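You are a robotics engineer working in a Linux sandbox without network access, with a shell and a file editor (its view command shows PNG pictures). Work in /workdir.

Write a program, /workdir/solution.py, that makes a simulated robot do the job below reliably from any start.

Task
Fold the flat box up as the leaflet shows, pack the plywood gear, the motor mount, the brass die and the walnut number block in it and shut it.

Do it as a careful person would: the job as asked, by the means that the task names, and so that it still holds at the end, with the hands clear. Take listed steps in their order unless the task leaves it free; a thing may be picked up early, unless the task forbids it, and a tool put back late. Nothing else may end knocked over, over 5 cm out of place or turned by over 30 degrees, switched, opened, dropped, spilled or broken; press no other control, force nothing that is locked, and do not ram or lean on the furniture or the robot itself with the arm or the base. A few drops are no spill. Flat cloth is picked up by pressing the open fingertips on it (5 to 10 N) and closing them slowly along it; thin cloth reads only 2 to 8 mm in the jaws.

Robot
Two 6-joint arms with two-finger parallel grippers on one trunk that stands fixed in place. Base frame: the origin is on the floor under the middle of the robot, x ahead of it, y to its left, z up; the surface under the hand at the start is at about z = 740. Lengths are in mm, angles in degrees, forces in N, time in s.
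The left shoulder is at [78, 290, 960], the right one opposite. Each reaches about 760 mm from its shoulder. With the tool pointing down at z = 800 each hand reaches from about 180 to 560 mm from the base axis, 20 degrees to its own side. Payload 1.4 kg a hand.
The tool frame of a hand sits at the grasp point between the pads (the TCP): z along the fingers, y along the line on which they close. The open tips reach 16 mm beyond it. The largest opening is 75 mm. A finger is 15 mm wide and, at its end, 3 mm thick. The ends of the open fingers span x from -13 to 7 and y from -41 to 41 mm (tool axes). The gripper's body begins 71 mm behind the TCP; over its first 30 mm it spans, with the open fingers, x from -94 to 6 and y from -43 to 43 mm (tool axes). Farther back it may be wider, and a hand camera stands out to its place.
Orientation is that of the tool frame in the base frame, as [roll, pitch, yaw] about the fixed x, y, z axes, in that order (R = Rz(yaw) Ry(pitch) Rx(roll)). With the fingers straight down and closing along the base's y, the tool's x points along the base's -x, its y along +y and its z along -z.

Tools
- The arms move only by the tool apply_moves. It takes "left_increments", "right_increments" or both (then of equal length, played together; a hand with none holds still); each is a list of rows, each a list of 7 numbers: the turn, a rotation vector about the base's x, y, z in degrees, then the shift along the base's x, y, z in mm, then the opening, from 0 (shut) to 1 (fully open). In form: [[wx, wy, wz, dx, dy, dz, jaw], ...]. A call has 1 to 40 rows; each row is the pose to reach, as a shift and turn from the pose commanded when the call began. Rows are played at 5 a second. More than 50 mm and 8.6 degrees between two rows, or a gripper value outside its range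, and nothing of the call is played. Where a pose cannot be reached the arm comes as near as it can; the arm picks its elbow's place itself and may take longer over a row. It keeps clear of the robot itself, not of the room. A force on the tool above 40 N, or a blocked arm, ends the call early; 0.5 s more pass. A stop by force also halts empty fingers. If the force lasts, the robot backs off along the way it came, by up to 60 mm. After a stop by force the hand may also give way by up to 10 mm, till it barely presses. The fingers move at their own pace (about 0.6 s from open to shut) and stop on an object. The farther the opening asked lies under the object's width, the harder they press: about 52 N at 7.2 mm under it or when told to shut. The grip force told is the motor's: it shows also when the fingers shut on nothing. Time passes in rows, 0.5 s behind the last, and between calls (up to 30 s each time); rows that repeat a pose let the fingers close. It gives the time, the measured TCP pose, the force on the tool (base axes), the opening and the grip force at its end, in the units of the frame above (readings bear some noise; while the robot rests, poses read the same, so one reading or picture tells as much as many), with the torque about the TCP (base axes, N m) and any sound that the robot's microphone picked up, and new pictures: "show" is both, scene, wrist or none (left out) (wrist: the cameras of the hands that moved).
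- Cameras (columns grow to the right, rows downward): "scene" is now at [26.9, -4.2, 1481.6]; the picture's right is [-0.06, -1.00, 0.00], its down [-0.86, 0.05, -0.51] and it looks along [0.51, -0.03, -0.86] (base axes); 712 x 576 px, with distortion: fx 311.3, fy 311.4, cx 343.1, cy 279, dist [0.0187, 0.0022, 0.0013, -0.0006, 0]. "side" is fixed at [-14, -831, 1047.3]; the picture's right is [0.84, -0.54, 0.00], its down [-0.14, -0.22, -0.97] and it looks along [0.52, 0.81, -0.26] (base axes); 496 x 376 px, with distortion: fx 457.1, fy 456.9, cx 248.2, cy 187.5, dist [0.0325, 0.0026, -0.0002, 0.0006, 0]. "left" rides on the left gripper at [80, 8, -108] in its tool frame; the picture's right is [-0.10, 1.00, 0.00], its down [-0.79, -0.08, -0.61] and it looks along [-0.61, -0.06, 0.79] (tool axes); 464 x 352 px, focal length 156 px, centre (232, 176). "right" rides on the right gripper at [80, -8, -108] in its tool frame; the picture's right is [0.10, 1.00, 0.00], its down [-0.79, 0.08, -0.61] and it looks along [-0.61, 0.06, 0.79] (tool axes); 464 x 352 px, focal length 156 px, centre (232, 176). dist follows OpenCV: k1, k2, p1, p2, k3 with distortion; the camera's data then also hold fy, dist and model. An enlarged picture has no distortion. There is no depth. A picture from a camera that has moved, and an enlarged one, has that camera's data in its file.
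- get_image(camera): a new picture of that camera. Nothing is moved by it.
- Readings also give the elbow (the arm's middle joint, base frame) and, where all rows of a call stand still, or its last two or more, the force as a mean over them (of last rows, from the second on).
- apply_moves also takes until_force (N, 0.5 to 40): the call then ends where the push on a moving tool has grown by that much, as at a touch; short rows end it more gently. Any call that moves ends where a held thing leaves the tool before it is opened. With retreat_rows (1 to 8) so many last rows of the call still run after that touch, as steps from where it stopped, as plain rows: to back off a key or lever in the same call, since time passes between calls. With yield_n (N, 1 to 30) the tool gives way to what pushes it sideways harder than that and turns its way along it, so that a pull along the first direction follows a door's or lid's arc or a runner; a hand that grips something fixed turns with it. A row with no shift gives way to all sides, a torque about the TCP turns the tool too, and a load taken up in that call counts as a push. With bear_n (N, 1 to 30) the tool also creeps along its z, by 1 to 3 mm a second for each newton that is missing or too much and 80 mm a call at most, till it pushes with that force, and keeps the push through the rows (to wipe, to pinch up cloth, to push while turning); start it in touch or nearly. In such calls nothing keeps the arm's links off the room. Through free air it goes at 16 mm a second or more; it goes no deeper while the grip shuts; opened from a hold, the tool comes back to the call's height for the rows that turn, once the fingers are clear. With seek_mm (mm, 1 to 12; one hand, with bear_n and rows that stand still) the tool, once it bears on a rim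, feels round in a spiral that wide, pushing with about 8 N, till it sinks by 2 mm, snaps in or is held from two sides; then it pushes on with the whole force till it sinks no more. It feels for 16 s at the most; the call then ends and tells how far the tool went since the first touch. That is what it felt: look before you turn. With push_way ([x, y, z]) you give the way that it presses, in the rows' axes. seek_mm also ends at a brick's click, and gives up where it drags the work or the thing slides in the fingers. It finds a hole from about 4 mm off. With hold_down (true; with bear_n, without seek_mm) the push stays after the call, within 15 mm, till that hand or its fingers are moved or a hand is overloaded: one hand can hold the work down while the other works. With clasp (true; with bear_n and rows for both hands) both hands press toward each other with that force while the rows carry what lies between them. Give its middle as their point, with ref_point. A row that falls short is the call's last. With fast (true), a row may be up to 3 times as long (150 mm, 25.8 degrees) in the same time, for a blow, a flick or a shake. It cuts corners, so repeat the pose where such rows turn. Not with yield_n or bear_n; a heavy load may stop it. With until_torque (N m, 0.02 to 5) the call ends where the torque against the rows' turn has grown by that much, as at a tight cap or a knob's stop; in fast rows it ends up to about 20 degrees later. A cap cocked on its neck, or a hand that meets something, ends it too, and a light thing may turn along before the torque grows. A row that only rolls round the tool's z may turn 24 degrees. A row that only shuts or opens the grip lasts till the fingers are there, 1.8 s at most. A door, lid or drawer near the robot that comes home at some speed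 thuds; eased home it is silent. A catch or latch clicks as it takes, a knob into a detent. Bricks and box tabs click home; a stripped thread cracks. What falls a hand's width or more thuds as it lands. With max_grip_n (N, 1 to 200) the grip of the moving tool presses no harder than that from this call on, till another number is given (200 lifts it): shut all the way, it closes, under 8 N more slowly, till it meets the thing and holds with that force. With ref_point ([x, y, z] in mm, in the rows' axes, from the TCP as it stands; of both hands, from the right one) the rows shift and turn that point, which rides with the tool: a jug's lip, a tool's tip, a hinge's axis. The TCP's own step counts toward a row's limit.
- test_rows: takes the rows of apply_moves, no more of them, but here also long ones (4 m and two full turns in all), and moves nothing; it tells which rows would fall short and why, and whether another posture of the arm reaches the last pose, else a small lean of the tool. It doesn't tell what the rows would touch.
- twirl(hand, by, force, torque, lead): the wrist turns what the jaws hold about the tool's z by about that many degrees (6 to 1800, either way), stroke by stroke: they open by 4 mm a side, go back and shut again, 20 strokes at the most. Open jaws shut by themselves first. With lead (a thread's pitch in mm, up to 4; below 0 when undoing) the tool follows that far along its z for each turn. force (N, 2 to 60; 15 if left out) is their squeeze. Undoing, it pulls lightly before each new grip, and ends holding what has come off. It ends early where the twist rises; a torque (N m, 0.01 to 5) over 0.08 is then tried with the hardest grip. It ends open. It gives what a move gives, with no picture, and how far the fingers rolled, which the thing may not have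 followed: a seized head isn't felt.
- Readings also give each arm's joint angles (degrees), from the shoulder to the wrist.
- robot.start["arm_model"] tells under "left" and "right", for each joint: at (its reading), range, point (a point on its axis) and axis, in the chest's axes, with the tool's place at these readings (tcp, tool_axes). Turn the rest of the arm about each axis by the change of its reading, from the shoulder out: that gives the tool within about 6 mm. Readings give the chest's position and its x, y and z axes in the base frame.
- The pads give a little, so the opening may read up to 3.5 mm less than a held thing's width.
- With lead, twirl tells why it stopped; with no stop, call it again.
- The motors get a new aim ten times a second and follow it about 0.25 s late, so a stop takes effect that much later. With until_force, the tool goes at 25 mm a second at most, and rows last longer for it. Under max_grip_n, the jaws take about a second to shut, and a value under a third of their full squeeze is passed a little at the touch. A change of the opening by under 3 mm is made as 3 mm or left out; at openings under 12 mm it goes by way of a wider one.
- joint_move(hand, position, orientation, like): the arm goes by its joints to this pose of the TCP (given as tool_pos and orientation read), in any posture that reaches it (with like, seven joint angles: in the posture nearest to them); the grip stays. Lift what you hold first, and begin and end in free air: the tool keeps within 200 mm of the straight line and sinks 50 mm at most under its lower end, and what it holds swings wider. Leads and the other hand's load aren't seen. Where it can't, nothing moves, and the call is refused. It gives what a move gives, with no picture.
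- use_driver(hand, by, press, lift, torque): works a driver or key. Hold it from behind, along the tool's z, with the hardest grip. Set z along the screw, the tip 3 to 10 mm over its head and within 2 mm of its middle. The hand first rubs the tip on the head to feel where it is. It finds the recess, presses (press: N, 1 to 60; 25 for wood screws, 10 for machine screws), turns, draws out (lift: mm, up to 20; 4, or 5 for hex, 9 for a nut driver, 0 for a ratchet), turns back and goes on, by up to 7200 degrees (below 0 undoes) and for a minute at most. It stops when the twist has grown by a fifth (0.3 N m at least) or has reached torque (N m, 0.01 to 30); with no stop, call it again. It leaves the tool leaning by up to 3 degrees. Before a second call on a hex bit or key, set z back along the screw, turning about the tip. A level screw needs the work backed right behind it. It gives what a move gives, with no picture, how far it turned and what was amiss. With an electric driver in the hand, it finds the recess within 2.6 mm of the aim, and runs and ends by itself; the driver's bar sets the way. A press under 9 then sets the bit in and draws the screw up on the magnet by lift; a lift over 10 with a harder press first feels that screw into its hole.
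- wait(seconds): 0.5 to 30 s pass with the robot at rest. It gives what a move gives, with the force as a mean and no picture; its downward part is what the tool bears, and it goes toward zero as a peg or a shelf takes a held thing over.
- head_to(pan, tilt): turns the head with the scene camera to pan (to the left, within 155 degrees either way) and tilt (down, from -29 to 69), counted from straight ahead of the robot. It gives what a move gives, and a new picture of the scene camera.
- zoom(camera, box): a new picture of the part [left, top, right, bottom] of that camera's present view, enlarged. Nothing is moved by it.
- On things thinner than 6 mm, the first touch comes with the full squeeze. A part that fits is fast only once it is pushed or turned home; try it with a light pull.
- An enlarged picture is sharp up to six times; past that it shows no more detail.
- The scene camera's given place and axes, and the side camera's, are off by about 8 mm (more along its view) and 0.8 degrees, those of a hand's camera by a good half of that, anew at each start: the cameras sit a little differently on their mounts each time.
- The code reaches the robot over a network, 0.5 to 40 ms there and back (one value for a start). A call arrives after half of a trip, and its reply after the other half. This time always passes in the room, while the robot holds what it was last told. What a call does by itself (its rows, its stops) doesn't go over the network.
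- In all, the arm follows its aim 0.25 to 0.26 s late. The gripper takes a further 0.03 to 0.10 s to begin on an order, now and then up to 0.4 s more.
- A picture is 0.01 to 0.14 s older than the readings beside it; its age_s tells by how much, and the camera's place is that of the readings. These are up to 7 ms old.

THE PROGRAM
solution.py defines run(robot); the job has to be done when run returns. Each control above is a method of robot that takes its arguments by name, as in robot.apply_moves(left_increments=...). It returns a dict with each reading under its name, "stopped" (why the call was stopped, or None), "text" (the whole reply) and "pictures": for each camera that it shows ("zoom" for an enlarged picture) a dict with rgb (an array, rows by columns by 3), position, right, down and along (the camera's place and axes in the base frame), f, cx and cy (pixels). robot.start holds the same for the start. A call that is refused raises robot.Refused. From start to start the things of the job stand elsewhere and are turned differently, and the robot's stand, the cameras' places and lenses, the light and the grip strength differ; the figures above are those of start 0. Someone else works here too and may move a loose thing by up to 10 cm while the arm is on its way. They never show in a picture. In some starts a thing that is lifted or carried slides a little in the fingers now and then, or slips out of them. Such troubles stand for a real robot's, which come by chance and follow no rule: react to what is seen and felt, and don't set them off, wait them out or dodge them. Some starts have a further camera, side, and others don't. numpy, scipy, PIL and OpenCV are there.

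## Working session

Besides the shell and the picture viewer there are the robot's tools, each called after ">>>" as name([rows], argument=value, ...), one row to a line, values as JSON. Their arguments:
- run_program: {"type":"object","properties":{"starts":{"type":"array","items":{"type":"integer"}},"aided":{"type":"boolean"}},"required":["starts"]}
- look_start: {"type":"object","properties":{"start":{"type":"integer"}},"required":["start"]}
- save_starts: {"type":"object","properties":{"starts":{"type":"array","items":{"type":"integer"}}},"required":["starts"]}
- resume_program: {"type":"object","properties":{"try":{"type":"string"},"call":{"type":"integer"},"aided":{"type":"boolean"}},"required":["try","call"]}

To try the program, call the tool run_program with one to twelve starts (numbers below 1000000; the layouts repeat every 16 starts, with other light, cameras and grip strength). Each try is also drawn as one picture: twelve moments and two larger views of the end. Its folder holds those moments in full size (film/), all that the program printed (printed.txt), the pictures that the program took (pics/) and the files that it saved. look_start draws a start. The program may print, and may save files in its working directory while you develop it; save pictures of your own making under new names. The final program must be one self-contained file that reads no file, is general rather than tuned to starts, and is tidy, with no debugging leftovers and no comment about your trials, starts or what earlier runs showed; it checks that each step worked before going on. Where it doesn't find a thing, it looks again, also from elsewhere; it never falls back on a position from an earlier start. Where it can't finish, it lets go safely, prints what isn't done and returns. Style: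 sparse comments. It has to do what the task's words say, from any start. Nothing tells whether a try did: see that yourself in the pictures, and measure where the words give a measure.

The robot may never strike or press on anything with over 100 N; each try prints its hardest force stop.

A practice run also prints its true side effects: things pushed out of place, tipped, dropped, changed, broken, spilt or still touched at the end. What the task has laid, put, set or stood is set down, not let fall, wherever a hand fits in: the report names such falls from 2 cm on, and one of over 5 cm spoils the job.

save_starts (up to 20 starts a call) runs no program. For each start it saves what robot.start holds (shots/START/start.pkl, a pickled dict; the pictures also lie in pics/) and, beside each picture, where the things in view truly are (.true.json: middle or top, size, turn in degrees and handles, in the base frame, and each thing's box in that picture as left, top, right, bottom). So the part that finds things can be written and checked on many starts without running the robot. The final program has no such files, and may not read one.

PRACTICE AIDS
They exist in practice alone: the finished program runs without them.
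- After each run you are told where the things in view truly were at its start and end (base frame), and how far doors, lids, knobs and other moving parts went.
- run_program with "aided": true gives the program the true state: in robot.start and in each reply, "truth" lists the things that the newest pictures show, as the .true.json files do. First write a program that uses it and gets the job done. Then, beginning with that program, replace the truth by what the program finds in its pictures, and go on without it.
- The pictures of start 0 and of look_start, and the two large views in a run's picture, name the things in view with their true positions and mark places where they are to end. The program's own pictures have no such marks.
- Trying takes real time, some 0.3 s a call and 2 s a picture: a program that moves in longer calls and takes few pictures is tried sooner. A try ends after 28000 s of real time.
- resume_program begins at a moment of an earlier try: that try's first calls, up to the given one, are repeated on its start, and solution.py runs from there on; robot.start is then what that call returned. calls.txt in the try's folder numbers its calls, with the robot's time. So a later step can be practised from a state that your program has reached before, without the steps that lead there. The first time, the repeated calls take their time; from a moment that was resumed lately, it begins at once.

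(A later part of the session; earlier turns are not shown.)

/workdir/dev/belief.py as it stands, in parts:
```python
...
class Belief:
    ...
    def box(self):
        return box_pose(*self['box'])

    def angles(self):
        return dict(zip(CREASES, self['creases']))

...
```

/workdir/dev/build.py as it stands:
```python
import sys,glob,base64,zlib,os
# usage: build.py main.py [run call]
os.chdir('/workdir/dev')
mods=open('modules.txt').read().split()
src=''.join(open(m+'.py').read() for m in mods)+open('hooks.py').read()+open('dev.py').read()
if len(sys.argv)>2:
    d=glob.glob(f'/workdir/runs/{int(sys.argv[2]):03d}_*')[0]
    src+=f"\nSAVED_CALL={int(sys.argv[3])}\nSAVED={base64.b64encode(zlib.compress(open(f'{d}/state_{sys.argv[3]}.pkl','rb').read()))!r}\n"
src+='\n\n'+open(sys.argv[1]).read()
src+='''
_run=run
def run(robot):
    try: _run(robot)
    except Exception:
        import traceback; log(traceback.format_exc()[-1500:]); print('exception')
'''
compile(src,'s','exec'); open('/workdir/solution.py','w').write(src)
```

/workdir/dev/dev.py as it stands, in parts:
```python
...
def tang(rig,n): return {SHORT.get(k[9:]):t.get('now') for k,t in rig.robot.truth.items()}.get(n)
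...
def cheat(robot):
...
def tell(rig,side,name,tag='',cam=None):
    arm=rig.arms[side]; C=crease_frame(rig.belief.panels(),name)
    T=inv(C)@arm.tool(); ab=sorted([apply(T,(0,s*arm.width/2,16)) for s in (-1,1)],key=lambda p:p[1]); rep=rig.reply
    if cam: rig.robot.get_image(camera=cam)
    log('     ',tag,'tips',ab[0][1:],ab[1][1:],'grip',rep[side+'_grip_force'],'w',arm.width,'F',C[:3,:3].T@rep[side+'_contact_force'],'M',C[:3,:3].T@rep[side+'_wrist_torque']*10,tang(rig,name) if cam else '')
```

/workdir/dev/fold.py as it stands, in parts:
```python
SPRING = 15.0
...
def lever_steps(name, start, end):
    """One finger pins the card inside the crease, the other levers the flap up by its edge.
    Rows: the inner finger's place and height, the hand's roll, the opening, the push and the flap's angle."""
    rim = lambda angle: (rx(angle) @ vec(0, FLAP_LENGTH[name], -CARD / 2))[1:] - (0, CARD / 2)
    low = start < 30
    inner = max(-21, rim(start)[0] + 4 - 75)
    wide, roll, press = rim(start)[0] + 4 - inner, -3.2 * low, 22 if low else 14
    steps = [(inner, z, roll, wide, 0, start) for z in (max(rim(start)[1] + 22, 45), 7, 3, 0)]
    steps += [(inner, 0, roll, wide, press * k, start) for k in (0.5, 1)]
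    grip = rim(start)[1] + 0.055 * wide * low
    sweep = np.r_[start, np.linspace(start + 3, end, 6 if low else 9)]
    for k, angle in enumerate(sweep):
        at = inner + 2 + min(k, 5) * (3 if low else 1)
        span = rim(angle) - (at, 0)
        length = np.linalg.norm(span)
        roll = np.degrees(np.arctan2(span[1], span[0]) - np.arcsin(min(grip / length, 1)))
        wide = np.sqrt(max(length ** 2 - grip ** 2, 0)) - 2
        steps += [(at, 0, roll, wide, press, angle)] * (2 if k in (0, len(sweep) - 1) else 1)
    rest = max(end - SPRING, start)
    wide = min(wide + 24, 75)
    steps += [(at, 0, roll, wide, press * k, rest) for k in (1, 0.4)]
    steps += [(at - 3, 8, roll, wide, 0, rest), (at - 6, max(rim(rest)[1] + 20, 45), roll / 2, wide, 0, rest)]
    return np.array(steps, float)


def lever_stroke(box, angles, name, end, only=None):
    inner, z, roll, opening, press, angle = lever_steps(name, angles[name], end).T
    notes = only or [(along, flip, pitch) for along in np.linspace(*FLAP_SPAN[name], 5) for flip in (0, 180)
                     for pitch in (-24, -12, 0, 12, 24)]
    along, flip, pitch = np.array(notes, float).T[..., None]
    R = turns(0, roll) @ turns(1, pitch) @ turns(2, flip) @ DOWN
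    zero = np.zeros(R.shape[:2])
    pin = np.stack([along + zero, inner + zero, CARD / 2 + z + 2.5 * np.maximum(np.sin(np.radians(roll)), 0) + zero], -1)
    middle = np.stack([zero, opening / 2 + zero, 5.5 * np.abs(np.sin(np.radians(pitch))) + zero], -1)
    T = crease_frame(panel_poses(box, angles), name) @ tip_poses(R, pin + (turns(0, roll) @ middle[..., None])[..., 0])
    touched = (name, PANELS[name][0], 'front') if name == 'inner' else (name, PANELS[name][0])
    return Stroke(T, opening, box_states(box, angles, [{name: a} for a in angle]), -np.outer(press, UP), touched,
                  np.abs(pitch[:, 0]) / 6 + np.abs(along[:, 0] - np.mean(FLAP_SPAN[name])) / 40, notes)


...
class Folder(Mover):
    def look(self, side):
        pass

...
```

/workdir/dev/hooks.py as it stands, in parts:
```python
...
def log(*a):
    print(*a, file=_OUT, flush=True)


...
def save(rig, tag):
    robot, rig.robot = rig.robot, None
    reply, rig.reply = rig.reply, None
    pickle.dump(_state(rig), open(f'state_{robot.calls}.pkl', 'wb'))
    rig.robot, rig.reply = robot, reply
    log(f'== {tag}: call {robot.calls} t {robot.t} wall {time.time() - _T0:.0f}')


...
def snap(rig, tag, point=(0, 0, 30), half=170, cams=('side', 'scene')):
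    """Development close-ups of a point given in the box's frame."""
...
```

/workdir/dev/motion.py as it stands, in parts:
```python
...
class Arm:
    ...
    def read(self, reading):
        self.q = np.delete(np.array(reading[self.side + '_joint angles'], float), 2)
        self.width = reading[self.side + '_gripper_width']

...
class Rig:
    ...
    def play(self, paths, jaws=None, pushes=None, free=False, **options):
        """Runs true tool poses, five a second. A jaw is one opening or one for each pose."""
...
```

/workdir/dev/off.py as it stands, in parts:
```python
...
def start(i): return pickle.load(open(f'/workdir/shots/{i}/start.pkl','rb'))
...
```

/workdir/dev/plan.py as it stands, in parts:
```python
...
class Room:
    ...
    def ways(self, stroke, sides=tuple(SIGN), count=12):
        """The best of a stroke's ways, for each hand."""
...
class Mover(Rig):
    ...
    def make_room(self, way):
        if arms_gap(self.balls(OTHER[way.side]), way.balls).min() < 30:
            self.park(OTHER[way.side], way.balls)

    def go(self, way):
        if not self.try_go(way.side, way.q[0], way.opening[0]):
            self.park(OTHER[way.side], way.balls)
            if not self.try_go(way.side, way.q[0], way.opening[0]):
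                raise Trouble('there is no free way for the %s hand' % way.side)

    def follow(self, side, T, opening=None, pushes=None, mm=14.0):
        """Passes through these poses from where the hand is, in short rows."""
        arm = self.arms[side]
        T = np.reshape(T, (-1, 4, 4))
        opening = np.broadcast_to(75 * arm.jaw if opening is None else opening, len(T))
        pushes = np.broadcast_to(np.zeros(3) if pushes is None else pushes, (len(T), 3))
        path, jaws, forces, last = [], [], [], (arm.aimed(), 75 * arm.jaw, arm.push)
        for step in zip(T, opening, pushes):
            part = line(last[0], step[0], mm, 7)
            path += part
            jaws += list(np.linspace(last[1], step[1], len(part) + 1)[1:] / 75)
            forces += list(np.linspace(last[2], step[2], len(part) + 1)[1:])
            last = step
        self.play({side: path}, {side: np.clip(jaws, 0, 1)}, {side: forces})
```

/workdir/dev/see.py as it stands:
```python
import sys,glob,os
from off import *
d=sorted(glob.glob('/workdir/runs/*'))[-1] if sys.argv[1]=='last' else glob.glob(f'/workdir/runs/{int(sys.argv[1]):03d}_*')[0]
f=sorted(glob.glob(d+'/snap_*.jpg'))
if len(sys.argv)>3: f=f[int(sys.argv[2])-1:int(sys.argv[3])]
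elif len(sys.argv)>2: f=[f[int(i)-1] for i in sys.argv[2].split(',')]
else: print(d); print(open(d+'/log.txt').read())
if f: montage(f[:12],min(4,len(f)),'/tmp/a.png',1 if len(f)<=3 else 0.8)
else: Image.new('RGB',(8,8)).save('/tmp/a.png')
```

```bash
cd /workdir/dev; python3 see.py last
```

```text
/workdir/runs/022_start14
   look 78.9 box [325.0, -154.0, 741.0] 33.0 tilt 0 
      6 tips [-20.8  -0.5] [54.  -3.2] grip 0.1 w 74.8 F [-2.5  0.4 23.2] M [2.7 1.  0.1] 0.0
       lag [ 0.  -5.9 -2.8  9.1  1.1  0. ]
      8 tips [-17.5  -0.3] [50.7 -2.8] grip 8.6 w 68.3 F [-2.1  1.8 22.4] M [-0.8  0.8  0.6] 0.1
       lag [-0.1 -5.9 -3.   9.2  3.6 -0.2]
      9 tips [-14.3   0.7] [52.  -1.2] grip 11.5 w 66.3 F [-3.   4.  17.5] M [-6.2  0.3  0. ] 0.4
       lag [-0.8 -3.1 -2.7  8.5  0.2 -1.7]
      10 tips [-11.2   0.6] [50.   2.8] grip 4.3 w 61.2 F [-2.9  3.6 18. ] M [-6.6  0.5  0.5] 5.1
       lag [-1.  -3.1 -2.7  7.8  0.4 -2.6]
      11 tips [-9.4  0.6] [48.3  7.2] grip 5.3 w 58.1 F [-3.4  3.4 18. ] M [-7.3  0.8  1.3] 10.1
       lag [-1.1 -3.3 -2.5  7.3  1.1 -3.2]
   [1] x right: box [325.0, -153.0, 741.0] 33.0 tilt 0 side-=10.1 back_ear-=0.1 front=0.2 back=0.1 lid=-0.1
   look 88.0 box [324.0, -152.0, 741.0] 34.0 tilt 0 side-=0.1 back_ear-=0.2 front=0.2
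      8 tips [-13.   -0.5] [53.5 -3.2] grip 0.0 w 66.6 F [-1.8  2.  23.7] M [1.2 1.3 1.6] 0.1
       lag [-0.5 -6.2 -2.4  8.5  3.5 -1.1]
      11 tips [-9.   0.6] [49.1  7.5] grip 4.6 w 58.5 F [-2.1  3.7 17. ] M [-7.1  0.5  1.2] 10.6
       lag [-1.  -3.4 -2.3  7.1  1.4 -3.3]
   [2] x right: box [324.0, -152.0, 741.0] 34.0 tilt 0 side-=10.7 back_ear-=0.2 front=0.1 back=0.1 lid=-0.1
```

```bash
cd /workdir/dev; cat > ../solution.py <<'EOF'
def run(robot):
    open('log.txt','w').write(robot.start['text'])
EOF
```

```text
(no output)
```

>>> resume_program(try="021_start14", call=52)

```text
start 14: the program ran to its end; ended at 84 s after 0 calls; force stops 1, the hardest at 40 N; side effects: parts box is still touched; parts box left side is still touched; picture: runs/023_start14/film.png
truly, at the start (base frame, mm): flat box middle [325.0, -154.0, 741.0], turned 123.0 degrees; plywood gear middle [702.0, 155.0, 749.0], turned 101.0 degrees; flat box inside top [324.0, -155.0, 743.0], turned 123.0 degrees; motor mount middle [558.0, -33.0, 748.0], turned 109.0 degrees; brass die middle [504.0, 60.0, 748.0], turned 18.0 degrees; walnut number block middle [713.0, -9.0, 749.0], turned 27.0 degrees; flat box right side middle [264.0, -60.0, 741.0], turned to -0.0 degrees (shut 90.0, open 0.0); flat box back wall middle [236.0, -213.0, 741.0], turned to -0.0 degrees (shut 90.0, open 0.0); flat box front wall middle [415.0, -96.0, 741.0], turned to -0.0 degrees (shut 90.0, open 0.0); flat box right back ear middle [175.0, -119.0, 741.0], turned to 0.0 degrees (shut 90.0, open 0.0); flat box right front ear middle [354.0, -2.0, 741.0], turned to -0.0 degrees (shut 90.0, open 0.0); flat box left side middle [387.0, -248.0, 741.0], turned to 0.0 degrees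 (shut 90.0, open 0.0); flat box wall top middle [439.0, -80.0, 741.0], turned to -0.0 degrees (shut 90.0, open 0.0); flat box inner wall middle [463.0, -64.0, 741.0], turned to -0.0 degrees (shut 90.0, open 0.0); flat box left back ear middle [297.0, -306.0, 741.0], turned to 0.0 degrees (shut 90.0, open 0.0); flat box left front ear middle [477.0, -189.0, 741.0], turned to -0.0 degrees (shut 90.0, open 0.0)
truly, at the end (base frame, mm): flat box middle [326.0, -155.0, 741.0], turned 123.0 degrees; plywood gear middle [702.0, 155.0, 749.0], turned 101.0 degrees; flat box inside top [325.0, -156.0, 743.0], turned 123.0 degrees; motor mount middle [558.0, -33.0, 748.0], turned 109.0 degrees; brass die middle [504.0, 60.0, 748.0], turned 18.0 degrees; walnut number block middle [713.0, -9.0, 749.0], turned 27.0 degrees; flat box left side middle [387.0, -249.0, 742.0], turned to 1.2 degrees (shut 90.0, open 0.0); flat box left front ear middle [477.0, -190.0, 742.0], turned to 0.0 degrees (shut 90.0, open 0.0); flat box left back ear middle [298.0, -307.0, 742.0], turned to 0.2 degrees (shut 90.0, open 0.0); flat box front wall middle [416.0, -97.0, 742.0], turned to 0.2 degrees (shut 90.0, open 0.0); flat box back wall middle [236.0, -214.0, 742.0], turned to 0.0 degrees (shut 90.0, open 0.0); flat box wall top middle [440.0, -81.0, 742.0], turned to -0.0 degrees (shut 90.0, open 0.0); flat box inner wall middle [464.0, -65.0, 742.0], turned to -0.0 degrees (shut 90.0, open 0.0); flat box left lid wing middle [204.0, -356.0, 742.0], turned to 0.0 degrees (shut 90.0, open 0.0); flat box right side middle [265.0, -61.0, 742.0], turned to 0.0 degrees (shut 90.0, open 0.0); flat box lid middle [151.0, -269.0, 742.0], turned to -0.0 degrees (shut 90.0, open 0.0)
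truly, parts that move: flat box right side turns from 90 (shut) to 0 (open) degrees: -0 at the start, -0 to -0 on the way, 0 at the end; flat box back wall turns from 90 (shut) to 0 (open) degrees: -0 at the start, -0 to 0.1 on the way, 0 at the end; flat box front wall turns from 90 (shut) to 0 (open) degrees: -0 at the start, -0 to 0.2 on the way, 0.2 at the end; flat box right back ear turns from 90 (shut) to 0 (open) degrees: 0 at the start, 0 to 0 on the way, 0 at the end; flat box right front ear turns from 90 (shut) to 0 (open) degrees: -0 at the start, -0 to -0 on the way, -0 at the end; flat box left side turns from 90 (shut) to 0 (open) degrees: 0 at the start, 0 to 1.2 on the way, 1.2 at the end; flat box wall top turns from 90 (shut) to 0 (open) degrees: -0 at the start, -0 to -0 on the way, -0 at the end; flat box inner wall turns from 90 (shut) to 0 (open) degrees: -0 at the start, -0 to -0 on the way, -0 at the end
```

```bash
cd /workdir/dev; python3 see.py last
```

```text
/workdir/runs/023_start14
t: 84.0
left_tool_pos: [365.0, 328.1, 994.1]
left_orientation: [-178.1, 11.6, -173.5]
left_contact_force: [-0.1, -0.7, -0.2]
left_wrist_torque: [0.02, -0.02, 0.0]
left_gripper_width: 75.1
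left_grip_force: 0.1
left_joint angles: [-6.3, 6.4, 0.0, 93.8, 68.3, 88.1, 0.2]
left_elbow: [109.0, 305.1, 1222.0]
right_tool_pos: [386.3, -240.2, 758.3]
right_orientation: [176.7, -11.7, -145.8]
right_contact_force: [1.9, -1.5, 3.9]
right_wrist_torque: [0.14, 0.07, -0.01]
right_gripper_width: 61.9
right_grip_force: 4.7
right_joint angles: [13.5, 48.9, 0.0, 91.2, 52.0, 91.0, -20.3]
right_elbow: [273.0, -248.9, 1134.0]
right joints allow a turn about the tool's z of: [140.0, -100.0]
chest position: [-0.0, -0.1, 959.9]
chest axes: [[1.0, 0.0, 0.0], [0.0, 1.0, 0.0], [0.0, 0.0, 1.0]]
stops so far: 1, the hardest at 40 N
stopped in row 3 (right hand): the force on the tool passed its limit at 40 N (the readings are from after the stop); the commanded pose is now the measured one
```

```bash
cd /workdir/dev; sed -n '/^def run/,/^_run=/p' ../runs/017*/solution.py | tail -32
```

```text
def run(robot):
    rig=restore(robot); bel=rig.belief; L,Rt=rig.arms['left'],rig.arms['right']
    B=bel.box(); BR=B[:3,:3]
    def outer(tag):
        T=inv(B)@L.tool(); log('      outer',apply(T,(0,-L.width/2,16)),'inner',apply(T,(0,L.width/2,16)),rig.reply['left_grip_force'],'off',np.linalg.norm(L.command[:3,3]-fk('left',L.q)[:3,3]).round()); where(rig,'left',tag)
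    def P(v,z,roll,w):
        R=rx(-roll)@rz(180)@DOWN
        return B@pose(R,vec(45,v,z)-R@vec(0,w/2,16))
    N=17
    for a in (3,10,15,20,25,30,35,40,45):
        c,s=np.cos(np.radians(a)),np.sin(np.radians(a))
        e=vec(86.5+50.5*c,50.5*s-1.4); d=e-(73,1.4); w=np.hypot(*d); roll=-np.degrees(np.arctan2(d[1],d[0]))
        rig.play({'left':[P(73,1.4,roll,w)]*2},jaws={'left':45/75},pushes={'left':(0,0,-N)},max_grip_n=14); outer(f'a {a} roll {roll:.1f}')
        snap(rig,f'a {a}',cams=('left',))
        if L.width<48: break
    save(rig,'lifted')
    rig.play({'left':[P(73,1.4,roll,w)]*2},jaws={'left':1},pushes={'left':(0,0,-N)}); outer(f'open')
    snap(rig,'end',(0,100,20),200,('left','side',))
    save(rig,'lifted2')

_run=run
def run(robot):
    try: _run(robot)
    except Exception:
        import traceback; log(traceback.format_exc()[-1500:]); print('exception')
```

```bash
cd /workdir/dev; python3 - <<'EOF'
s=open('fold.py').read()
a=s.index("    low = start < 30"); b=s.index("    rest = max(end - SPRING, start)")
s=s[:a]+'''    low = start < 30
    inner = -7 if start < 12 else -14 if low else -20
    wide, roll, press = rim(start)[0] + 4 - inner, -3.2 * low, 18 if low else 12
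    steps = [(inner, z, roll, wide, 0, start) for z in (max(rim(start)[1] + 22, 45), 7, 3, 0)]
    steps += [(inner, 0, roll, wide, press * k, start) for k in (0.5, 1)]
    grip = rim(start)[1] + 0.055 * wide * low
    sweep = np.r_[start, start + 2, np.linspace(start + 2, end, 7 if low else 9)]
    for k, angle in enumerate(sweep):
        at = inner + 2
        span = rim(angle) - (at, 0)
        length = np.linalg.norm(span)
        roll = np.degrees(np.arctan2(span[1], span[0]) - np.arcsin(min(grip / length, 1)))
        wide = np.sqrt(max(length ** 2 - grip ** 2, 0)) - 1
        steps += [(at, 0, roll, wide, press, angle)] * (2 if k in (0, len(sweep) - 1) else 1)
'''+s[b:]
s=s.replace("np.abs(pitch[:, 0]) / 6","np.abs(pitch[:, 0]) / 3")
open('fold.py','w').write(s)
s=open('plan.py').read()
s=s.replace("def follow(self, side, T, opening=None, pushes=None, mm=14.0):","def follow(self, side, T, opening=None, pushes=None, mm=14.0, **options):")
s=s.replace("{side: np.clip(jaws, 0, 1)}, {side: forces})","{side: np.clip(jaws, 0, 1)}, {side: forces}, **options)")
open('plan.py','w').write(s)
EOF
cat > e7.py <<'EOF'
def run(robot):
    rig=cheat(robot)
    for name in ('side-','side+','inner'):
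        for attempt in range(5):
            a0=tang(rig,name); end=31 if a0<10 else 62 if a0<35 else 106
            if a0>(10 if name=='inner' else 80): break
            plan=lambda only=None: lever_stroke(rig.belief.box(),rig.belief.angles(),name,end,only)
            way=rig.room.ways(plan(),count=1)[0]; rig.make_room(way); rig.go(way); side=way.side; arm=rig.arms[side]
            rig.look(side); log(name,end,side,way.note)
            s=plan([way.note]); n=s.T.shape[1]; T,W,P=s.T[0],s.opening[0],s.pushes[0]
            def F(a,b,w=None,**k):
                if w is None: rig.follow(side,T[a:b],W[a:b],P[a:b],**k)
                else: rig.play({side:list(T[a:b])},{side:w/75},{side:P[a:b]},**k)
                tell(rig,side,name,b,side)
            F(0,6,max_grip_n=200)
            if a0<10:
                F(6,10,W[6]-12,max_grip_n=16); F(10,n-4,W[6]-12)
            else: F(6,8); F(8,n-4)
            snap(rig,f'{name} {end}',cams=(side,))
            F(n-4,n,max_grip_n=200)
            rig.look(side)
        save(rig,name)
EOF
python3 build.py e7.py 20 47
```

```text
(no output)
```

>>> resume_program(try="020_start14", call=47, aided=true)

```text
start 14: the program ran to its end; ended at 227 s after 180 calls; force stops 0; side effects: none; picture: runs/024_start14/film.png
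truly, at the start (base frame, mm): flat box middle [325.0, -154.0, 741.0], turned 123.0 degrees; plywood gear middle [702.0, 155.0, 749.0], turned 101.0 degrees; flat box inside top [324.0, -155.0, 743.0], turned 123.0 degrees; motor mount middle [558.0, -33.0, 748.0], turned 109.0 degrees; brass die middle [504.0, 60.0, 748.0], turned 18.0 degrees; walnut number block middle [713.0, -9.0, 749.0], turned 27.0 degrees; flat box right side middle [264.0, -60.0, 741.0], turned to -0.0 degrees (shut 90.0, open 0.0); flat box back wall middle [236.0, -213.0, 741.0], turned to -0.0 degrees (shut 90.0, open 0.0); flat box front wall middle [415.0, -96.0, 741.0], turned to -0.0 degrees (shut 90.0, open 0.0); flat box right back ear middle [175.0, -119.0, 741.0], turned to 0.0 degrees (shut 90.0, open 0.0); flat box right front ear middle [354.0, -2.0, 741.0], turned to -0.0 degrees (shut 90.0, open 0.0); flat box left side middle [387.0, -248.0, 741.0], turned to 0.0 degrees (shut 90.0, open 0.0); flat box wall top middle [439.0, -80.0, 741.0], turned to -0.0 degrees (shut 90.0, open 0.0); flat box inner wall middle [463.0, -64.0, 741.0], turned to -0.0 degrees (shut 90.0, open 0.0); flat box left back ear middle [297.0, -306.0, 741.0], turned to 0.0 degrees (shut 90.0, open 0.0); flat box left front ear middle [477.0, -189.0, 741.0], turned to -0.0 degrees (shut 90.0, open 0.0)
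truly, at the end (base frame, mm): flat box middle [315.0, -159.0, 742.0], turned 124.0 degrees; plywood gear middle [702.0, 155.0, 749.0], turned 101.0 degrees; flat box inside top [313.0, -160.0, 743.0], turned 124.0 degrees; motor mount middle [558.0, -33.0, 748.0], turned 109.0 degrees; brass die middle [504.0, 60.0, 748.0], turned 18.0 degrees; walnut number block middle [713.0, -9.0, 749.0], turned 27.0 degrees; flat box inner wall middle [451.0, -66.0, 743.0], turned to 5.4 degrees (shut 90.0, open 0.0); flat box wall top middle [427.0, -82.0, 742.0], turned to -0.8 degrees (shut 90.0, open 0.0); flat box front wall middle [403.0, -99.0, 742.0], turned to -0.1 degrees (shut 90.0, open 0.0); flat box right front ear middle [341.0, -6.0, 746.0], turned to 0.2 degrees (shut 90.0, open 0.0); flat box left front ear middle [466.0, -191.0, 746.0], turned to -0.0 degrees (shut 90.0, open 0.0); flat box right side middle [252.0, -67.0, 746.0], turned to 9.5 degrees (shut 90.0, open 0.0); flat box left side middle [377.0, -251.0, 746.0], turned to 10.2 degrees (shut 90.0, open 0.0); carriage middle [594.0, 163.0, 754.0], turned -124.0 degrees; flat box back wall middle [226.0, -219.0, 741.0], turned to 0.1 degrees (shut 90.0, open 0.0); flat box right back ear middle [164.0, -127.0, 746.0], turned to 0.0 degrees (shut 90.0, open 0.0)
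truly, parts that move: flat box right side turns from 90 (shut) to 0 (open) degrees: -0 at the start, -0 to 28.5 on the way, 9.5 at the end; flat box back wall turns from 90 (shut) to 0 (open) degrees: -0 at the start, -0 to 0.4 on the way, 0.1 at the end; flat box front wall turns from 90 (shut) to 0 (open) degrees: -0 at the start, -0.2 to 0.5 on the way, -0.1 at the end; flat box right back ear turns from 90 (shut) to 0 (open) degrees: 0 at the start, 0 to 0 on the way, 0 at the end; flat box right front ear turns from 90 (shut) to 0 (open) degrees: -0 at the start, -0 to 0.2 on the way, 0.2 at the end; flat box left side turns from 90 (shut) to 0 (open) degrees: 0 at the start, 0 to 30.6 on the way, 10.2 at the end; flat box wall top turns from 90 (shut) to 0 (open) degrees: -0 at the start, -0.8 to 11.6 on the way, -0.8 at the end; flat box inner wall turns from 90 (shut) to 0 (open) degrees: -0 at the start, -0 to 20.5 on the way, 5.4 at the end
```

```bash
cd /workdir/dev; python3 see.py last | cut -c1-170
```

```text
/workdir/runs/024_start14
   look 80.0 box [325.0, -154.0, 741.0] 33.0 tilt 0 
side- 31 right (np.float64(0.0), 180, 0)
      6 tips [-8.7  0.7] [52.6 -3.1] grip 0.0 w 61.5 F [ 0.3 -3.3 21. ] M [ 6.4 -0.6 -0.3] 0.0
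      10 tips [-2.6 -0. ] [51.  -1.9] grip 12.6 w 53.7 F [-3.1  3.2 14.8] M [-4.6 -0.4  1.9] 1.0
      17 tips [-2.8  0.1] [35.6 17.6] grip 0.0 w 42.2 F [-1.2  0.2 20. ] M [-3.1 -0.1  0.9] 4.3
   [1] side- 31 right: box [325.0, -154.0, 741.0] 33.0 tilt 0 side-=4.3 back_ear-=0.1 front=0.1 back=0.1 lid=-0.1
      21 tips [-7.  47.1] [65.8 64.4] grip 0.1 w 74.8 F [-0.1  0.3 -1.8] M [-0.1  0.3 -0.3] 4.3
   look 87.5 box [324.0, -153.0, 741.0] 33.0 tilt 0 side-=4.3 back_ear-=0.1 front=0.1
   look 89.0 box [324.0, -153.0, 741.0] 33.0 tilt 0 side-=4.3 back_ear-=0.1 front=0.1
side- 31 right (np.float64(0.0), 180, 0)
      6 tips [-6.   0.1] [55.4 -3.5] grip 0.1 w 61.5 F [-2.4 -1.1 22.7] M [7.  0.3 0.1] 4.3
      10 tips [0.  0.3] [51.7 -1. ] grip 10.1 w 51.7 F [-2.7  3.5 15.9] M [-4.9 -0.9  0.2] 6.3
      17 tips [1.8 1.2] [46.2 18.3] grip 10.5 w 47.6 F [-3.5  3.3 13.7] M [-4.5 -0.9  1.3] 24.2
   [2] side- 31 right: box [325.0, -154.0, 741.0] 33.0 tilt 0 side-=24.2 back_ear-=0.1 back=0.1 lid=-0.1
      21 tips [-8.6 46.6] [64.5 61. ] grip 0.1 w 74.5 F [-0.7 -0.5 -1.5] M [ 0.3  0.3 -0.2] 5.4
   look 96.5 box [321.0, -149.0, 741.0] 34.0 tilt 0 side-=5.4 back_ear-=0.1
   look 97.8 box [321.0, -149.0, 741.0] 34.0 tilt 0 side-=5.4 back_ear-=0.1
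side- 31 right (np.float64(0.0), 180, 0)
      6 tips [-6.  -0.2] [55.1 -3.7] grip 0.1 w 61.2 F [-1.2 -0.9 22.2] M [ 6.1  0.4 -0.5] 5.4
      10 tips [1.6 0.1] [50.6 -0.9] grip 13.6 w 49.0 F [-2.6  3.6 14.3] M [-4.  -0.3  0.2] 8.9
      17 tips [1.3 1.5] [45.7 17.8] grip 14.0 w 47.3 F [-2.3  2.6 13. ] M [-4.2 -1.3  1.3] 30.6
   [3] side- 31 right: box [322.0, -150.0, 741.0] 33.0 tilt 0 side-=30.6 back_ear-=0.1 front=0.1 back=0.1 lid=-0.1
      21 tips [-9.1 46.9] [64.7 60.8] grip 0.1 w 75.1 F [-0.5  1.1 -1.9] M [ 0.4  0.4 -0.5] 9.6
   look 106.2 box [320.0, -147.0, 741.0] 34.0 tilt 0 side-=9.6 front=0.2
   look 107.5 box [320.0, -147.0, 741.0] 34.0 tilt 0 side-=9.6 front=0.2
side- 31 right (np.float64(0.0), 180, 0)
      6 tips [-5.5  0.2] [55.3 -3.4] grip 0.0 w 60.9 F [-0.6 -2.2 21.4] M [ 6.2  0.3 -0.8] 9.6
      10 tips [0.7 0.2] [49.7 -1.5] grip 8.4 w 49.0 F [-2.3  2.7 13.9] M [-3.8 -1.   0.6] 11.2
      17 tips [0.7 1.2] [46.5 14.3] grip 10.2 w 47.6 F [-2.4  3.8 12.5] M [-4.2 -0.9  1. ] 29.3
   [4] side- 31 right: box [321.0, -148.0, 741.0] 34.0 tilt 0 side-=29.3 front=0.3 back=0.1 lid=-0.1
      21 tips [-8.9 46.9] [64.8 58. ] grip 0.1 w 74.5 F [ 0.1 -0.3 -1.4] M [0.1 0.1 0. ] 10.2
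   look 115.0 box [319.0, -144.0, 742.0] 34.0 tilt 0 side-=10.2 front=0.3
   look 116.3 box [319.0, -144.0, 742.0] 34.0 tilt 0 side-=10.2 front=0.3
side- 62 right (np.float64(0.0), 180, 0)
      6 tips [-5.6 -0. ] [54.5 -3.6] grip 0.0 w 60.2 F [-2.8 -1.7 22.8] M [ 6.5 -0.1 -0.5] 10.2
      8 tips [-1.2 -0.7] [52.8 -3.4] grip 4.6 w 54.1 F [-1.9  3.5 20.2] M [-1.1 -0.5  0.9] 10.2
      17 tips [-3.2  0.5] [31.2 34.3] grip 0.1 w 48.3 F [-0.   2.5 16.3] M [-1.6  0.8  0.8] 10.2
   [5] side- 62 right: box [319.0, -145.0, 741.0] 34.0 tilt 0 side-=10.2 front=0.3 back=0.4 front_ear+=0.2
      21 tips [-6.7 57.6] [61.3 87.1] grip 0.0 w 74.1 F [-0.1 -0.2 -0.6] M [ 0.5  0.3 -0.5] 10.2
   look 125.5 box [319.0, -145.0, 741.0] 34.0 tilt 0 side-=10.2 front=0.3 back=0.3 lid=-0.3
== side-: call 107 t 125.5 wall 106
   look 127.6 box [319.0, -145.0, 741.0] 34.0 tilt 0 front_ear+=0.2 front=0.3 back=0.3 side-=10.2
side+ 31 right (np.float64(55.0), 0, 0)
      6 tips [-1.6 -0.9] [59.2 -3.6] grip 0.0 w 60.9 F [ 1.6 -1.5 21.8] M [ 4.9 -1.2  0.5] 0.0
      10 tips [0.1 0.3] [52.1 -1.3] grip 14.2 w 52.0 F [ 2.4  4.4 14.2] M [-4.9  0.9 -1.5] 1.2
      17 tips [ 2.1 -0.4] [41.2 18. ] grip 0.0 w 43.2 F [-0.5  0.6 19.6] M [-3.5  0.  -0.4] 7.8
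   [6] side+ 31 right: box [319.0, -144.0, 742.0] 34.0 tilt 0 side+=7.8 front_ear+=0.2 front=0.5 back=0.1 side-=10.2
      21 tips [-8.6 46.1] [64.6 63. ] grip 0.0 w 75.1 F [-0.3  0.3 -1.8] M [ 0.5 -0.7  0.3] 7.7
   look 135.8 box [319.0, -145.0, 742.0] 34.0 tilt 0 front_ear+=0.2 side+=7.7 front=0.5 side-=10.2
   look 137.4 box [319.0, -145.0, 742.0] 34.0 tilt 0 front_ear+=0.2 side+=7.7 front=0.5 side-=10.2
side+ 31 right (np.float64(55.0), 0, 0)
      6 tips [-5.8 -0.1] [55.  -3.7] grip 0.1 w 60.9 F [ 2.5 -0.7 21.6] M [ 5.7 -0.4  0.3] 7.7
      10 tips [-0.4  0.1] [49.9 -1.8] grip 5.8 w 50.3 F [ 3.4  2.8 15.1] M [-4.4  0.1 -1.1] 8.9
      17 tips [0.5 0.6] [46.3 14.6] grip 10.2 w 47.9 F [ 3.2  3.9 14.8] M [-5.4  1.5 -1.4] 28.5
   [7] side+ 31 right: box [319.0, -145.0, 741.0] 34.0 tilt 0 front_ear+=0.2 side+=28.5 front=0.5 side-=10.2
      21 tips [-10.4  45.7] [63.7 58. ] grip 0.0 w 75.1 F [ 0.1  0.1 -0.7] M [ 0.1 -0.1  0.2] 8.3
   look 145.0 box [320.0, -146.0, 741.0] 34.0 tilt 0 front_ear+=0.2 side+=8.3 front=0.4 back=0.1 side-=10.2 wing+=0.1
   look 147.1 box [320.0, -146.0, 741.0] 34.0 tilt 0 front_ear+=0.2 side+=8.3 front=0.4 back=0.1 side-=10.2 wing+=0.1
side+ 31 right (np.float64(55.0), 0, 0)
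      6 tips [-6.6  0.5] [54.2 -3.2] grip 0.1 w 60.9 F [ 0.5 -1.9 19.8] M [5.5 0.2 0. ] 8.3
      10 tips [-1.  -0.1] [50.6 -1.8] grip 10.3 w 51.7 F [ 2.8  3.8 14.7] M [-4.8  0.3 -1.3] 9.2
      17 tips [1.4 1. ] [46.9 14.8] grip 11.7 w 47.6 F [ 4.   3.6 13.7] M [-4.9  1.2 -1.3] 28.0
   [8] side+ 31 right: box [320.0, -145.0, 741.0] 34.0 tilt 0 front_ear+=0.2 side+=28.0 front=0.3 side-=10.2 wing+=0.1
      21 tips [-10.6  46.2] [63.5 58.1] grip 0.1 w 75.1 F [-0.2 -0.3 -1.6] M [ 0.4 -0.5  0.4] 8.9
   look 154.6 box [321.0, -147.0, 742.0] 34.0 tilt 0 front_ear+=0.2 side+=8.9 front=0.2 side-=10.2 wing+=0.1
   look 156.0 box [321.0, -147.0, 742.0] 34.0 tilt 0 front_ear+=0.2 side+=8.9 front=0.2 side-=10.2 wing+=0.1
side+ 31 right (np.float64(55.0), 0, 0)
      6 tips [-6.7  0.1] [54.  -3.4] grip 0.0 w 60.9 F [ 1.9 -1.5 20.6] M [5.2 0.3 0.3] 8.9
      10 tips [-1.8 -0.3] [50.6 -2.4] grip 11.9 w 52.4 F [ 3.2  3.4 14.3] M [-4.9  0.8 -1.6] 9.5
      17 tips [0.4 1.2] [45.8 14.2] grip 14.1 w 47.3 F [ 1.6  4.1 11.5] M [-4.   1.4 -1.2] 26.6
   [9] side+ 31 right: box [322.0, -148.0, 741.0] 34.0 tilt 0 front_ear+=0.2 side+=26.6 front=0.3 side-=10.2 wing+=0.1
      21 tips [-11.6  46.8] [62.6 58.1] grip 0.1 w 75.1 F [-0.3 -1.  -1.6] M [-0.  -0.6  0.4] 9.1
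   look 163.5 box [322.0, -149.0, 742.0] 34.0 tilt 0 front_ear+=0.2 side+=9.1 front=0.2 side-=10.2 wing+=0.1
   look 165.0 box [322.0, -149.0, 742.0] 34.0 tilt 0 front_ear+=0.2 side+=9.1 front=0.2 side-=10.2 wing+=0.1
side+ 31 right (np.float64(55.0), 0, 0)
      6 tips [-6.   0.1] [54.8 -3.5] grip 0.0 w 60.9 F [ 0.8 -0.6 19.7] M [5.3 0.7 0.7] 9.1
      10 tips [ 1.5 -0.2] [50.  -1.9] grip 11.2 w 48.6 F [ 2.5  2.9 14.6] M [-4.6  0.8 -1.3] 10.3
      17 tips [1.4 1. ] [47.2 13.8] grip 12.5 w 47.6 F [ 2.9  2.8 15.2] M [-4.9  0.8 -1.3] 28.3
   [10] side+ 31 right: box [322.0, -148.0, 741.0] 34.0 tilt 0 front_ear+=0.2 side+=28.3 front=0.3 side-=10.2 wing+=0.1
      21 tips [-8.2 45.8] [65.4 56.9] grip 0.1 w 74.5 F [ 1.1 -0.9 -1.9] M [0.3 0.1 0.6] 9.5
   look 172.6 box [323.0, -150.0, 741.0] 34.0 tilt 0 front_ear+=0.2 side+=9.5 front=0.2 side-=10.2 wing+=0.1
== side+: call 167 t 172.6 wall 202
   look 176.4 box [323.0, -150.0, 741.0] 34.0 tilt 0 front=0.2 front_ear+=0.2 side+=9.5 side-=10.2
inner 31 right (np.float64(0.0), 180, 0)
      6 tips [-9.9 -3.6] [49.2 -7.1] grip 0.0 w 59.2 F [-2.8  1.1 23. ] M [ 3.6  0.9 -0.2] -0.0
      10 tips [-4.9 -0.9] [49.2 -2.1] grip 10.7 w 54.1 F [-2.3  4.3 15. ] M [-5.3 -0.2 -1.4] 0.9
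      17 tips [-6.8 -1.2] [38.7 20.2] grip 11.6 w 50.3 F [-1.   2.7 15.8] M [-4.3  0.3  1.1] 19.5
   [11] inner 31 right: box [324.0, -149.0, 741.0] 34.0 tilt 0 inner=19.5 top=11.6 front=-0.2 front_ear+=0.2 side-=10.2 side+=9.5
      21 tips [ 2.5 50.1] [75.  69.9] grip 0.1 w 75.1 F [-0.9 -2.4  1.4] M [ 0.1 -0.3 -0.5] 3.5
   look 184.8 box [317.0, -154.0, 742.0] 34.0 tilt 0 inner=3.5 top=0.6 front=-0.1 front_ear+=0.2 side+=9.5 side-=10.2
   look 186.9 box [317.0, -154.0, 742.0] 34.0 tilt 0 inner=3.5 top=0.6 front=-0.1 front_ear+=0.2 side+=9.5 side-=10.2
inner 31 right (np.float64(0.0), 180, 0)
      6 tips [-9.6 -3.4] [49.1 -7.4] grip 0.1 w 58.8 F [-1.5  0.7 22.8] M [ 3.  -1.1  0.6] 3.5
      10 tips [-4.5 -0.6] [49.2 -2. ] grip 11.6 w 53.7 F [-2.4  4.  14.8] M [-4.4 -0.3 -1.4] 5.8
      17 tips [-4.9 -0.2] [34.4 15.3] grip 0.2 w 42.2 F [-1.   2.  15.2] M [-2.1  0.3  0.4] 4.8
   [12] inner 31 right: box [318.0, -154.0, 742.0] 34.0 tilt 0 inner=4.8 top=0.5 front=-0.1 front_ear+=0.2 side+=9.5 side-=10.2
      21 tips [ 1.3 49.7] [74.3 67.2] grip 0.1 w 75.1 F [-0.9 -3.1  1.3] M [ 0.4  0.  -0.1] 4.8
   look 194.9 box [316.0, -156.0, 742.0] 34.0 tilt 0 inner=4.8 top=0.7 front=-0.1 front_ear+=0.2 side+=9.5 side-=10.2
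   look 196.8 box [316.0, -156.0, 742.0] 34.0 tilt 0 inner=4.8 top=0.7 front=-0.1 front_ear+=0.2 side+=9.5 side-=10.2
inner 31 right (np.float64(0.0), 180, 0)
      6 tips [-10.5  -2.8] [48.1 -6.6] grip 0.1 w 58.8 F [-2.6  1.4 23.3] M [ 0.4 -1.1  0.1] 4.8
      10 tips [-6.6 -1.1] [48.1 -2.5] grip 10.7 w 54.7 F [-2.5  3.7 15.7] M [-4.8 -1.2 -1.1] 6.3
      17 tips [-4.9  0.3] [36.3 15.6] grip 0.1 w 43.9 F [-1.2  1.8 15.9] M [-3.1  0.5  0.5] 3.8
   [13] inner 31 right: box [317.0, -156.0, 742.0] 34.0 tilt 0 inner=3.8 top=0.3 front=-0.1 front_ear+=0.2 side+=9.5 side-=10.2
      21 tips [ 1.8 51.3] [74.5 67.9] grip 0.1 w 74.5 F [ 0.5 -2.8  1.1] M [ 0.3 -0.2 -0.6] 3.8
   look 205.3 box [315.0, -157.0, 742.0] 34.0 tilt 0 inner=3.8 top=0.6 front=-0.1 front_ear+=0.2 side+=9.5 side-=10.2
   look 207.3 box [315.0, -157.0, 742.0] 34.0 tilt 0 inner=3.8 top=0.6 front=-0.1 front_ear+=0.2 side+=9.5 side-=10.2
inner 31 right (np.float64(0.0), 180, 0)
      6 tips [-9.3 -2.1] [49.8 -5.8] grip 0.1 w 59.2 F [-2.3 -0.8 23.3] M [ 5.4 -0.5  0.6] 3.7
      10 tips [-6.3 -1.1] [48.8 -2.6] grip 10.4 w 55.1 F [-1.6  4.8 14.6] M [-4.2 -1.5 -1.5] 5.9
      17 tips [-1.2  0.6] [41.1 17.8] grip 16.3 w 45.6 F [-0.1  4.1 12.6] M [-3.4 -0.5  0.6] 19.7
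   [14] inner 31 right: box [316.0, -157.0, 741.0] 34.0 tilt 0 inner=19.7 top=6.2 front=-0.2 front_ear+=0.2 side+=9.5 side-=10.2
      21 tips [ 1.3 50.1] [74.4 67.5] grip 0.0 w 75.1 F [-0.5 -2.7  0.7] M [ 0.1 -0.4 -0.4] 4.6
   look 216.2 box [314.0, -158.0, 742.0] 34.0 tilt 0 inner=4.6 top=-0.7 front=-0.1 front_ear+=0.2 side+=9.5 side-=10.2
   look 218.4 box [314.0, -158.0, 742.0] 34.0 tilt 0 inner=4.6 top=-0.7 front=-0.1 front_ear+=0.2 side+=9.5 side-=10.2
inner 31 right (np.float64(0.0), 180, 0)
      6 tips [-6.6 -1. ] [52.1 -4.3] grip 0.0 w 58.8 F [-1.9 -1.4 21.4] M [ 6.1 -0.6  0.4] 4.6
      10 tips [ 1.7 -0.4] [49.3 -0.9] grip 12.9 w 47.6 F [-2.7  4.6 14.3] M [-4.  -1.5 -1.5] 7.4
      17 tips [1.1 0.9] [43.7 17.9] grip 12.3 w 45.9 F [-0.1  4.3 14. ] M [-3.9  0.3  1. ] 20.5
   [15] inner 31 right: box [317.0, -157.0, 741.0] 34.0 tilt 0 inner=20.4 top=4.0 front=-0.1 front_ear+=0.2 side+=9.5 side-=10.2
      21 tips [ 0.1 49.5] [72.8 65.9] grip 0.0 w 74.5 F [-0.8 -4.7  0.4] M [ 0.   0.  -0.5] 5.4
   look 226.5 box [315.0, -159.0, 742.0] 34.0 tilt 0 inner=5.4 top=-0.8 front=-0.1 front_ear+=0.2 side+=9.5 side-=10.2 back=0.1
== inner: call 227 t 226.5 wall 312
```

```bash
cd /workdir/dev; python3 - <<'EOF'
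s=open('fold.py').read()
s=s.replace("inner = -7 if start < 12 else -14 if low else -20","inner = -8")
s=s.replace("18 if low else 12","18")
open('fold.py','w').write(s)
EOF
cat > e7.py <<'EOF'
def run(robot):
    rig=cheat(robot)
    for name in ('side-',):
        for attempt in range(5):
            a0=tang(rig,name); end=a0+45
            if a0>85: break
            plan=lambda only=None: lever_stroke(rig.belief.box(),rig.belief.angles(),name,end,only)
            way=rig.room.ways(plan(),count=1)[0]; rig.make_room(way); rig.go(way); side=way.side; arm=rig.arms[side]
            rig.look(side); log(name,end,side,way.note)
            s=plan([way.note]); n=s.T.shape[1]; T,W,P=s.T[0],s.opening[0],s.pushes[0]
            def F(a,b,w=None,**k):
                if w is None: rig.follow(side,T[a:b],W[a:b],P[a:b],**k)
                else: rig.play({side:list(T[a:b])},{side:w/75},{side:P[a:b]},**k)
                if b>6 and b<n: tell(rig,side,name,b,side)
            F(0,6,max_grip_n=200)
            F(6,10,W[6]-12,max_grip_n=16); F(10,n-4,W[6]-12)
            snap(rig,f'{name} {end}',cams=(side,))
            F(n-4,n,max_grip_n=200)
            rig.look(side)
            save(rig,name)
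EOF
python3 build.py e7.py 24 107
```

```text
(no output)
```

>>> resume_program(try="024_start14", call=107, aided=true)

```text
start 14: the program ran to its end; ended at 175 s after 50 calls; force stops 0; side effects: none; picture: runs/025_start14/film.png
truly, at the start (base frame, mm): flat box middle [325.0, -154.0, 741.0], turned 123.0 degrees; plywood gear middle [702.0, 155.0, 749.0], turned 101.0 degrees; flat box inside top [324.0, -155.0, 743.0], turned 123.0 degrees; motor mount middle [558.0, -33.0, 748.0], turned 109.0 degrees; brass die middle [504.0, 60.0, 748.0], turned 18.0 degrees; walnut number block middle [713.0, -9.0, 749.0], turned 27.0 degrees; flat box right side middle [264.0, -60.0, 741.0], turned to -0.0 degrees (shut 90.0, open 0.0); flat box back wall middle [236.0, -213.0, 741.0], turned to -0.0 degrees (shut 90.0, open 0.0); flat box front wall middle [415.0, -96.0, 741.0], turned to -0.0 degrees (shut 90.0, open 0.0); flat box right back ear middle [175.0, -119.0, 741.0], turned to 0.0 degrees (shut 90.0, open 0.0); flat box right front ear middle [354.0, -2.0, 741.0], turned to -0.0 degrees (shut 90.0, open 0.0); flat box left side middle [387.0, -248.0, 741.0], turned to 0.0 degrees (shut 90.0, open 0.0); flat box wall top middle [439.0, -80.0, 741.0], turned to -0.0 degrees (shut 90.0, open 0.0); flat box inner wall middle [463.0, -64.0, 741.0], turned to -0.0 degrees (shut 90.0, open 0.0); flat box left back ear middle [297.0, -306.0, 741.0], turned to 0.0 degrees (shut 90.0, open 0.0); flat box left front ear middle [477.0, -189.0, 741.0], turned to -0.0 degrees (shut 90.0, open 0.0)
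truly, at the end (base frame, mm): flat box middle [317.0, -145.0, 741.0], turned 124.0 degrees; plywood gear middle [702.0, 155.0, 749.0], turned 101.0 degrees; flat box inside top [316.0, -146.0, 743.0], turned 124.0 degrees; motor mount middle [558.0, -33.0, 748.0], turned 109.0 degrees; brass die middle [504.0, 60.0, 748.0], turned 18.0 degrees; walnut number block middle [713.0, -9.0, 749.0], turned 27.0 degrees; flat box left side middle [375.0, -229.0, 762.0], turned to 53.1 degrees (shut 90.0, open 0.0); flat box left front ear middle [464.0, -169.0, 762.0], turned to -0.0 degrees (shut 90.0, open 0.0); flat box left back ear middle [286.0, -289.0, 762.0], turned to 0.0 degrees (shut 90.0, open 0.0); flat box front wall middle [406.0, -85.0, 742.0], turned to 0.2 degrees (shut 90.0, open 0.0); flat box back wall middle [229.0, -205.0, 742.0], turned to 0.1 degrees (shut 90.0, open 0.0); flat box wall top middle [430.0, -68.0, 742.0], turned to -0.0 degrees (shut 90.0, open 0.0); flat box inner wall middle [454.0, -52.0, 742.0], turned to -0.0 degrees (shut 90.0, open 0.0); flat box right side middle [255.0, -52.0, 742.0], turned to 0.0 degrees (shut 90.0, open 0.0); flat box left lid wing middle [198.0, -348.0, 742.0], turned to 0.0 degrees (shut 90.0, open 0.0); flat box right front ear middle [344.0, 8.0, 742.0], turned to 0.2 degrees (shut 90.0, open 0.0)
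truly, parts that move: flat box right side turns from 90 (shut) to 0 (open) degrees: -0 at the start, -0 to -0 on the way, 0 at the end; flat box back wall turns from 90 (shut) to 0 (open) degrees: -0 at the start, -0 to 0.4 on the way, 0.1 at the end; flat box front wall turns from 90 (shut) to 0 (open) degrees: -0 at the start, -0 to 0.4 on the way, 0.2 at the end; flat box right back ear turns from 90 (shut) to 0 (open) degrees: 0 at the start, 0 to 0 on the way, 0 at the end; flat box right front ear turns from 90 (shut) to 0 (open) degrees: -0 at the start, -0 to 0.3 on the way, 0.2 at the end; flat box left side turns from 90 (shut) to 0 (open) degrees: 0 at the start, 0 to 101.3 on the way, 53.1 at the end; flat box wall top turns from 90 (shut) to 0 (open) degrees: -0 at the start, -0 to -0 on the way, -0 at the end; flat box inner wall turns from 90 (shut) to 0 (open) degrees: -0 at the start, -0 to -0 on the way, -0 at the end
```

```bash
cd /workdir/dev; python3 see.py last | cut -c1-130
```

```text
/workdir/runs/025_start14
   look 127.3 box [319.0, -145.0, 741.0] 34.0 tilt 0 side-=10.2 front=0.3 back=0.3 lid=-0.3
side- 55.2 right (np.float64(0.0), 180, 0)
      10 tips [0.7 0.1] [49.9 -1.4] grip 6.3 w 49.3 F [-3.   2.5 13.6] M [-4.  -0.7  0.6] 12.3
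      17 tips [0.6 1.1] [37.1 29.3] grip 13.2 w 46.2 F [ 0.7  2.7 16.5] M [-3.4  0.2  0.5] 52.5
   [1] side- 55.2 right: box [320.0, -146.0, 741.0] 34.0 tilt 0 side-=52.5 front=0.2 back=0.1 lid=-0.1
   look 135.5 box [318.0, -145.0, 741.0] 34.0 tilt 0 side-=23.3 front=0.4
== side-: call 117 t 135.5 wall 100
   look 137.2 box [318.0, -145.0, 741.0] 34.0 tilt 0 side-=23.3 front=0.4
side- 68.3 right (np.float64(0.0), 180, 0)
      10 tips [-2.4  0.2] [44.5 -1.3] grip 5.4 w 46.9 F [-2.3  2.7 14.2] M [-4.1 -0.6  0.2] 25.3
      17 tips [-2.1  1.1] [31.9 26.7] grip 11.4 w 42.5 F [ 0.1  1.8 16.2] M [-3.4  0.5 -0.1] 66.1
   [2] side- 68.3 right: box [318.0, -145.0, 741.0] 34.0 tilt 0 side-=66.1 front=0.3 back=0.1 lid=-0.1
   look 145.0 box [317.0, -144.0, 741.0] 34.0 tilt 0 side-=30.8 front=0.2
== side-: call 127 t 145.0 wall 118
   look 146.5 box [317.0, -144.0, 741.0] 34.0 tilt 0 side-=30.8 front=0.2
side- 75.8 right (np.float64(0.0), 180, 0)
      10 tips [-8.9  0.1] [33.3 -0.1] grip 3.9 w 42.2 F [-3.2  2.4 14.3] M [-4.2 -0.9  0.5] 48.8
      19 tips [-11.    0.6] [17.5 23.3] grip 0.1 w 36.4 F [ 0.1 -1.1 18.1] M [-2.8  0.5  0.5] 92.0
   [3] side- 75.8 right: box [317.0, -144.0, 741.0] 34.0 tilt 0 side-=92.0 front=0.2 back=0.1 front_ear+=0.3
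   look 154.6 box [317.0, -144.0, 741.0] 34.0 tilt 0 side-=44.4 front=0.2 back=0.1 lid=-0.1
== side-: call 137 t 154.6 wall 137
   look 156.1 box [317.0, -144.0, 741.0] 34.0 tilt 0 side-=44.4 front=0.2 back=0.1 lid=-0.1
side- 89.4 right (np.float64(0.0), 180, 0)
      10 tips [-8.6  0.5] [24.4  0.2] grip 1.5 w 33.0 F [-3.   0.8 14.6] M [-3.5 -0.7  0.5] 60.6
      19 tips [-10.7   0.5] [12.7 18.7] grip 0.1 w 29.6 F [-0.2 -0.6 17.2] M [-2.6 -0.3  0.1] 100.2
   [4] side- 89.4 right: box [317.0, -145.0, 741.0] 34.0 tilt 0 side-=100.2 front=0.2 back=0.1 front_ear+=0.2
   look 164.4 box [317.0, -145.0, 741.0] 34.0 tilt 0 side-=48.9 front=0.2 back=0.1 lid=-0.1
== side-: call 147 t 164.4 wall 156
   look 165.9 box [317.0, -145.0, 741.0] 34.0 tilt 0 side-=48.9 front=0.2 back=0.1 lid=-0.1
side- 93.9 right (np.float64(0.0), 180, 0)
      10 tips [-8.1  0.2] [20.8  0.1] grip 1.2 w 28.9 F [-2.8  0.4 14.5] M [-3.3 -0.8  0.5] 64.5
      19 tips [-9.3  0.4] [12.3 17.5] grip 0.0 w 27.5 F [-0.2 -0.1 17.7] M [-2.1  0.6 -0.5] 101.3
   [5] side- 93.9 right: box [317.0, -145.0, 741.0] 34.0 tilt 0 side-=101.3 front=0.2 back=0.1
   look 174.8 box [317.0, -145.0, 741.0] 34.0 tilt 0 side-=53.1 front=0.2 back=0.1 front_ear+=0.2
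== side-: call 157 t 174.8 wall 177
```

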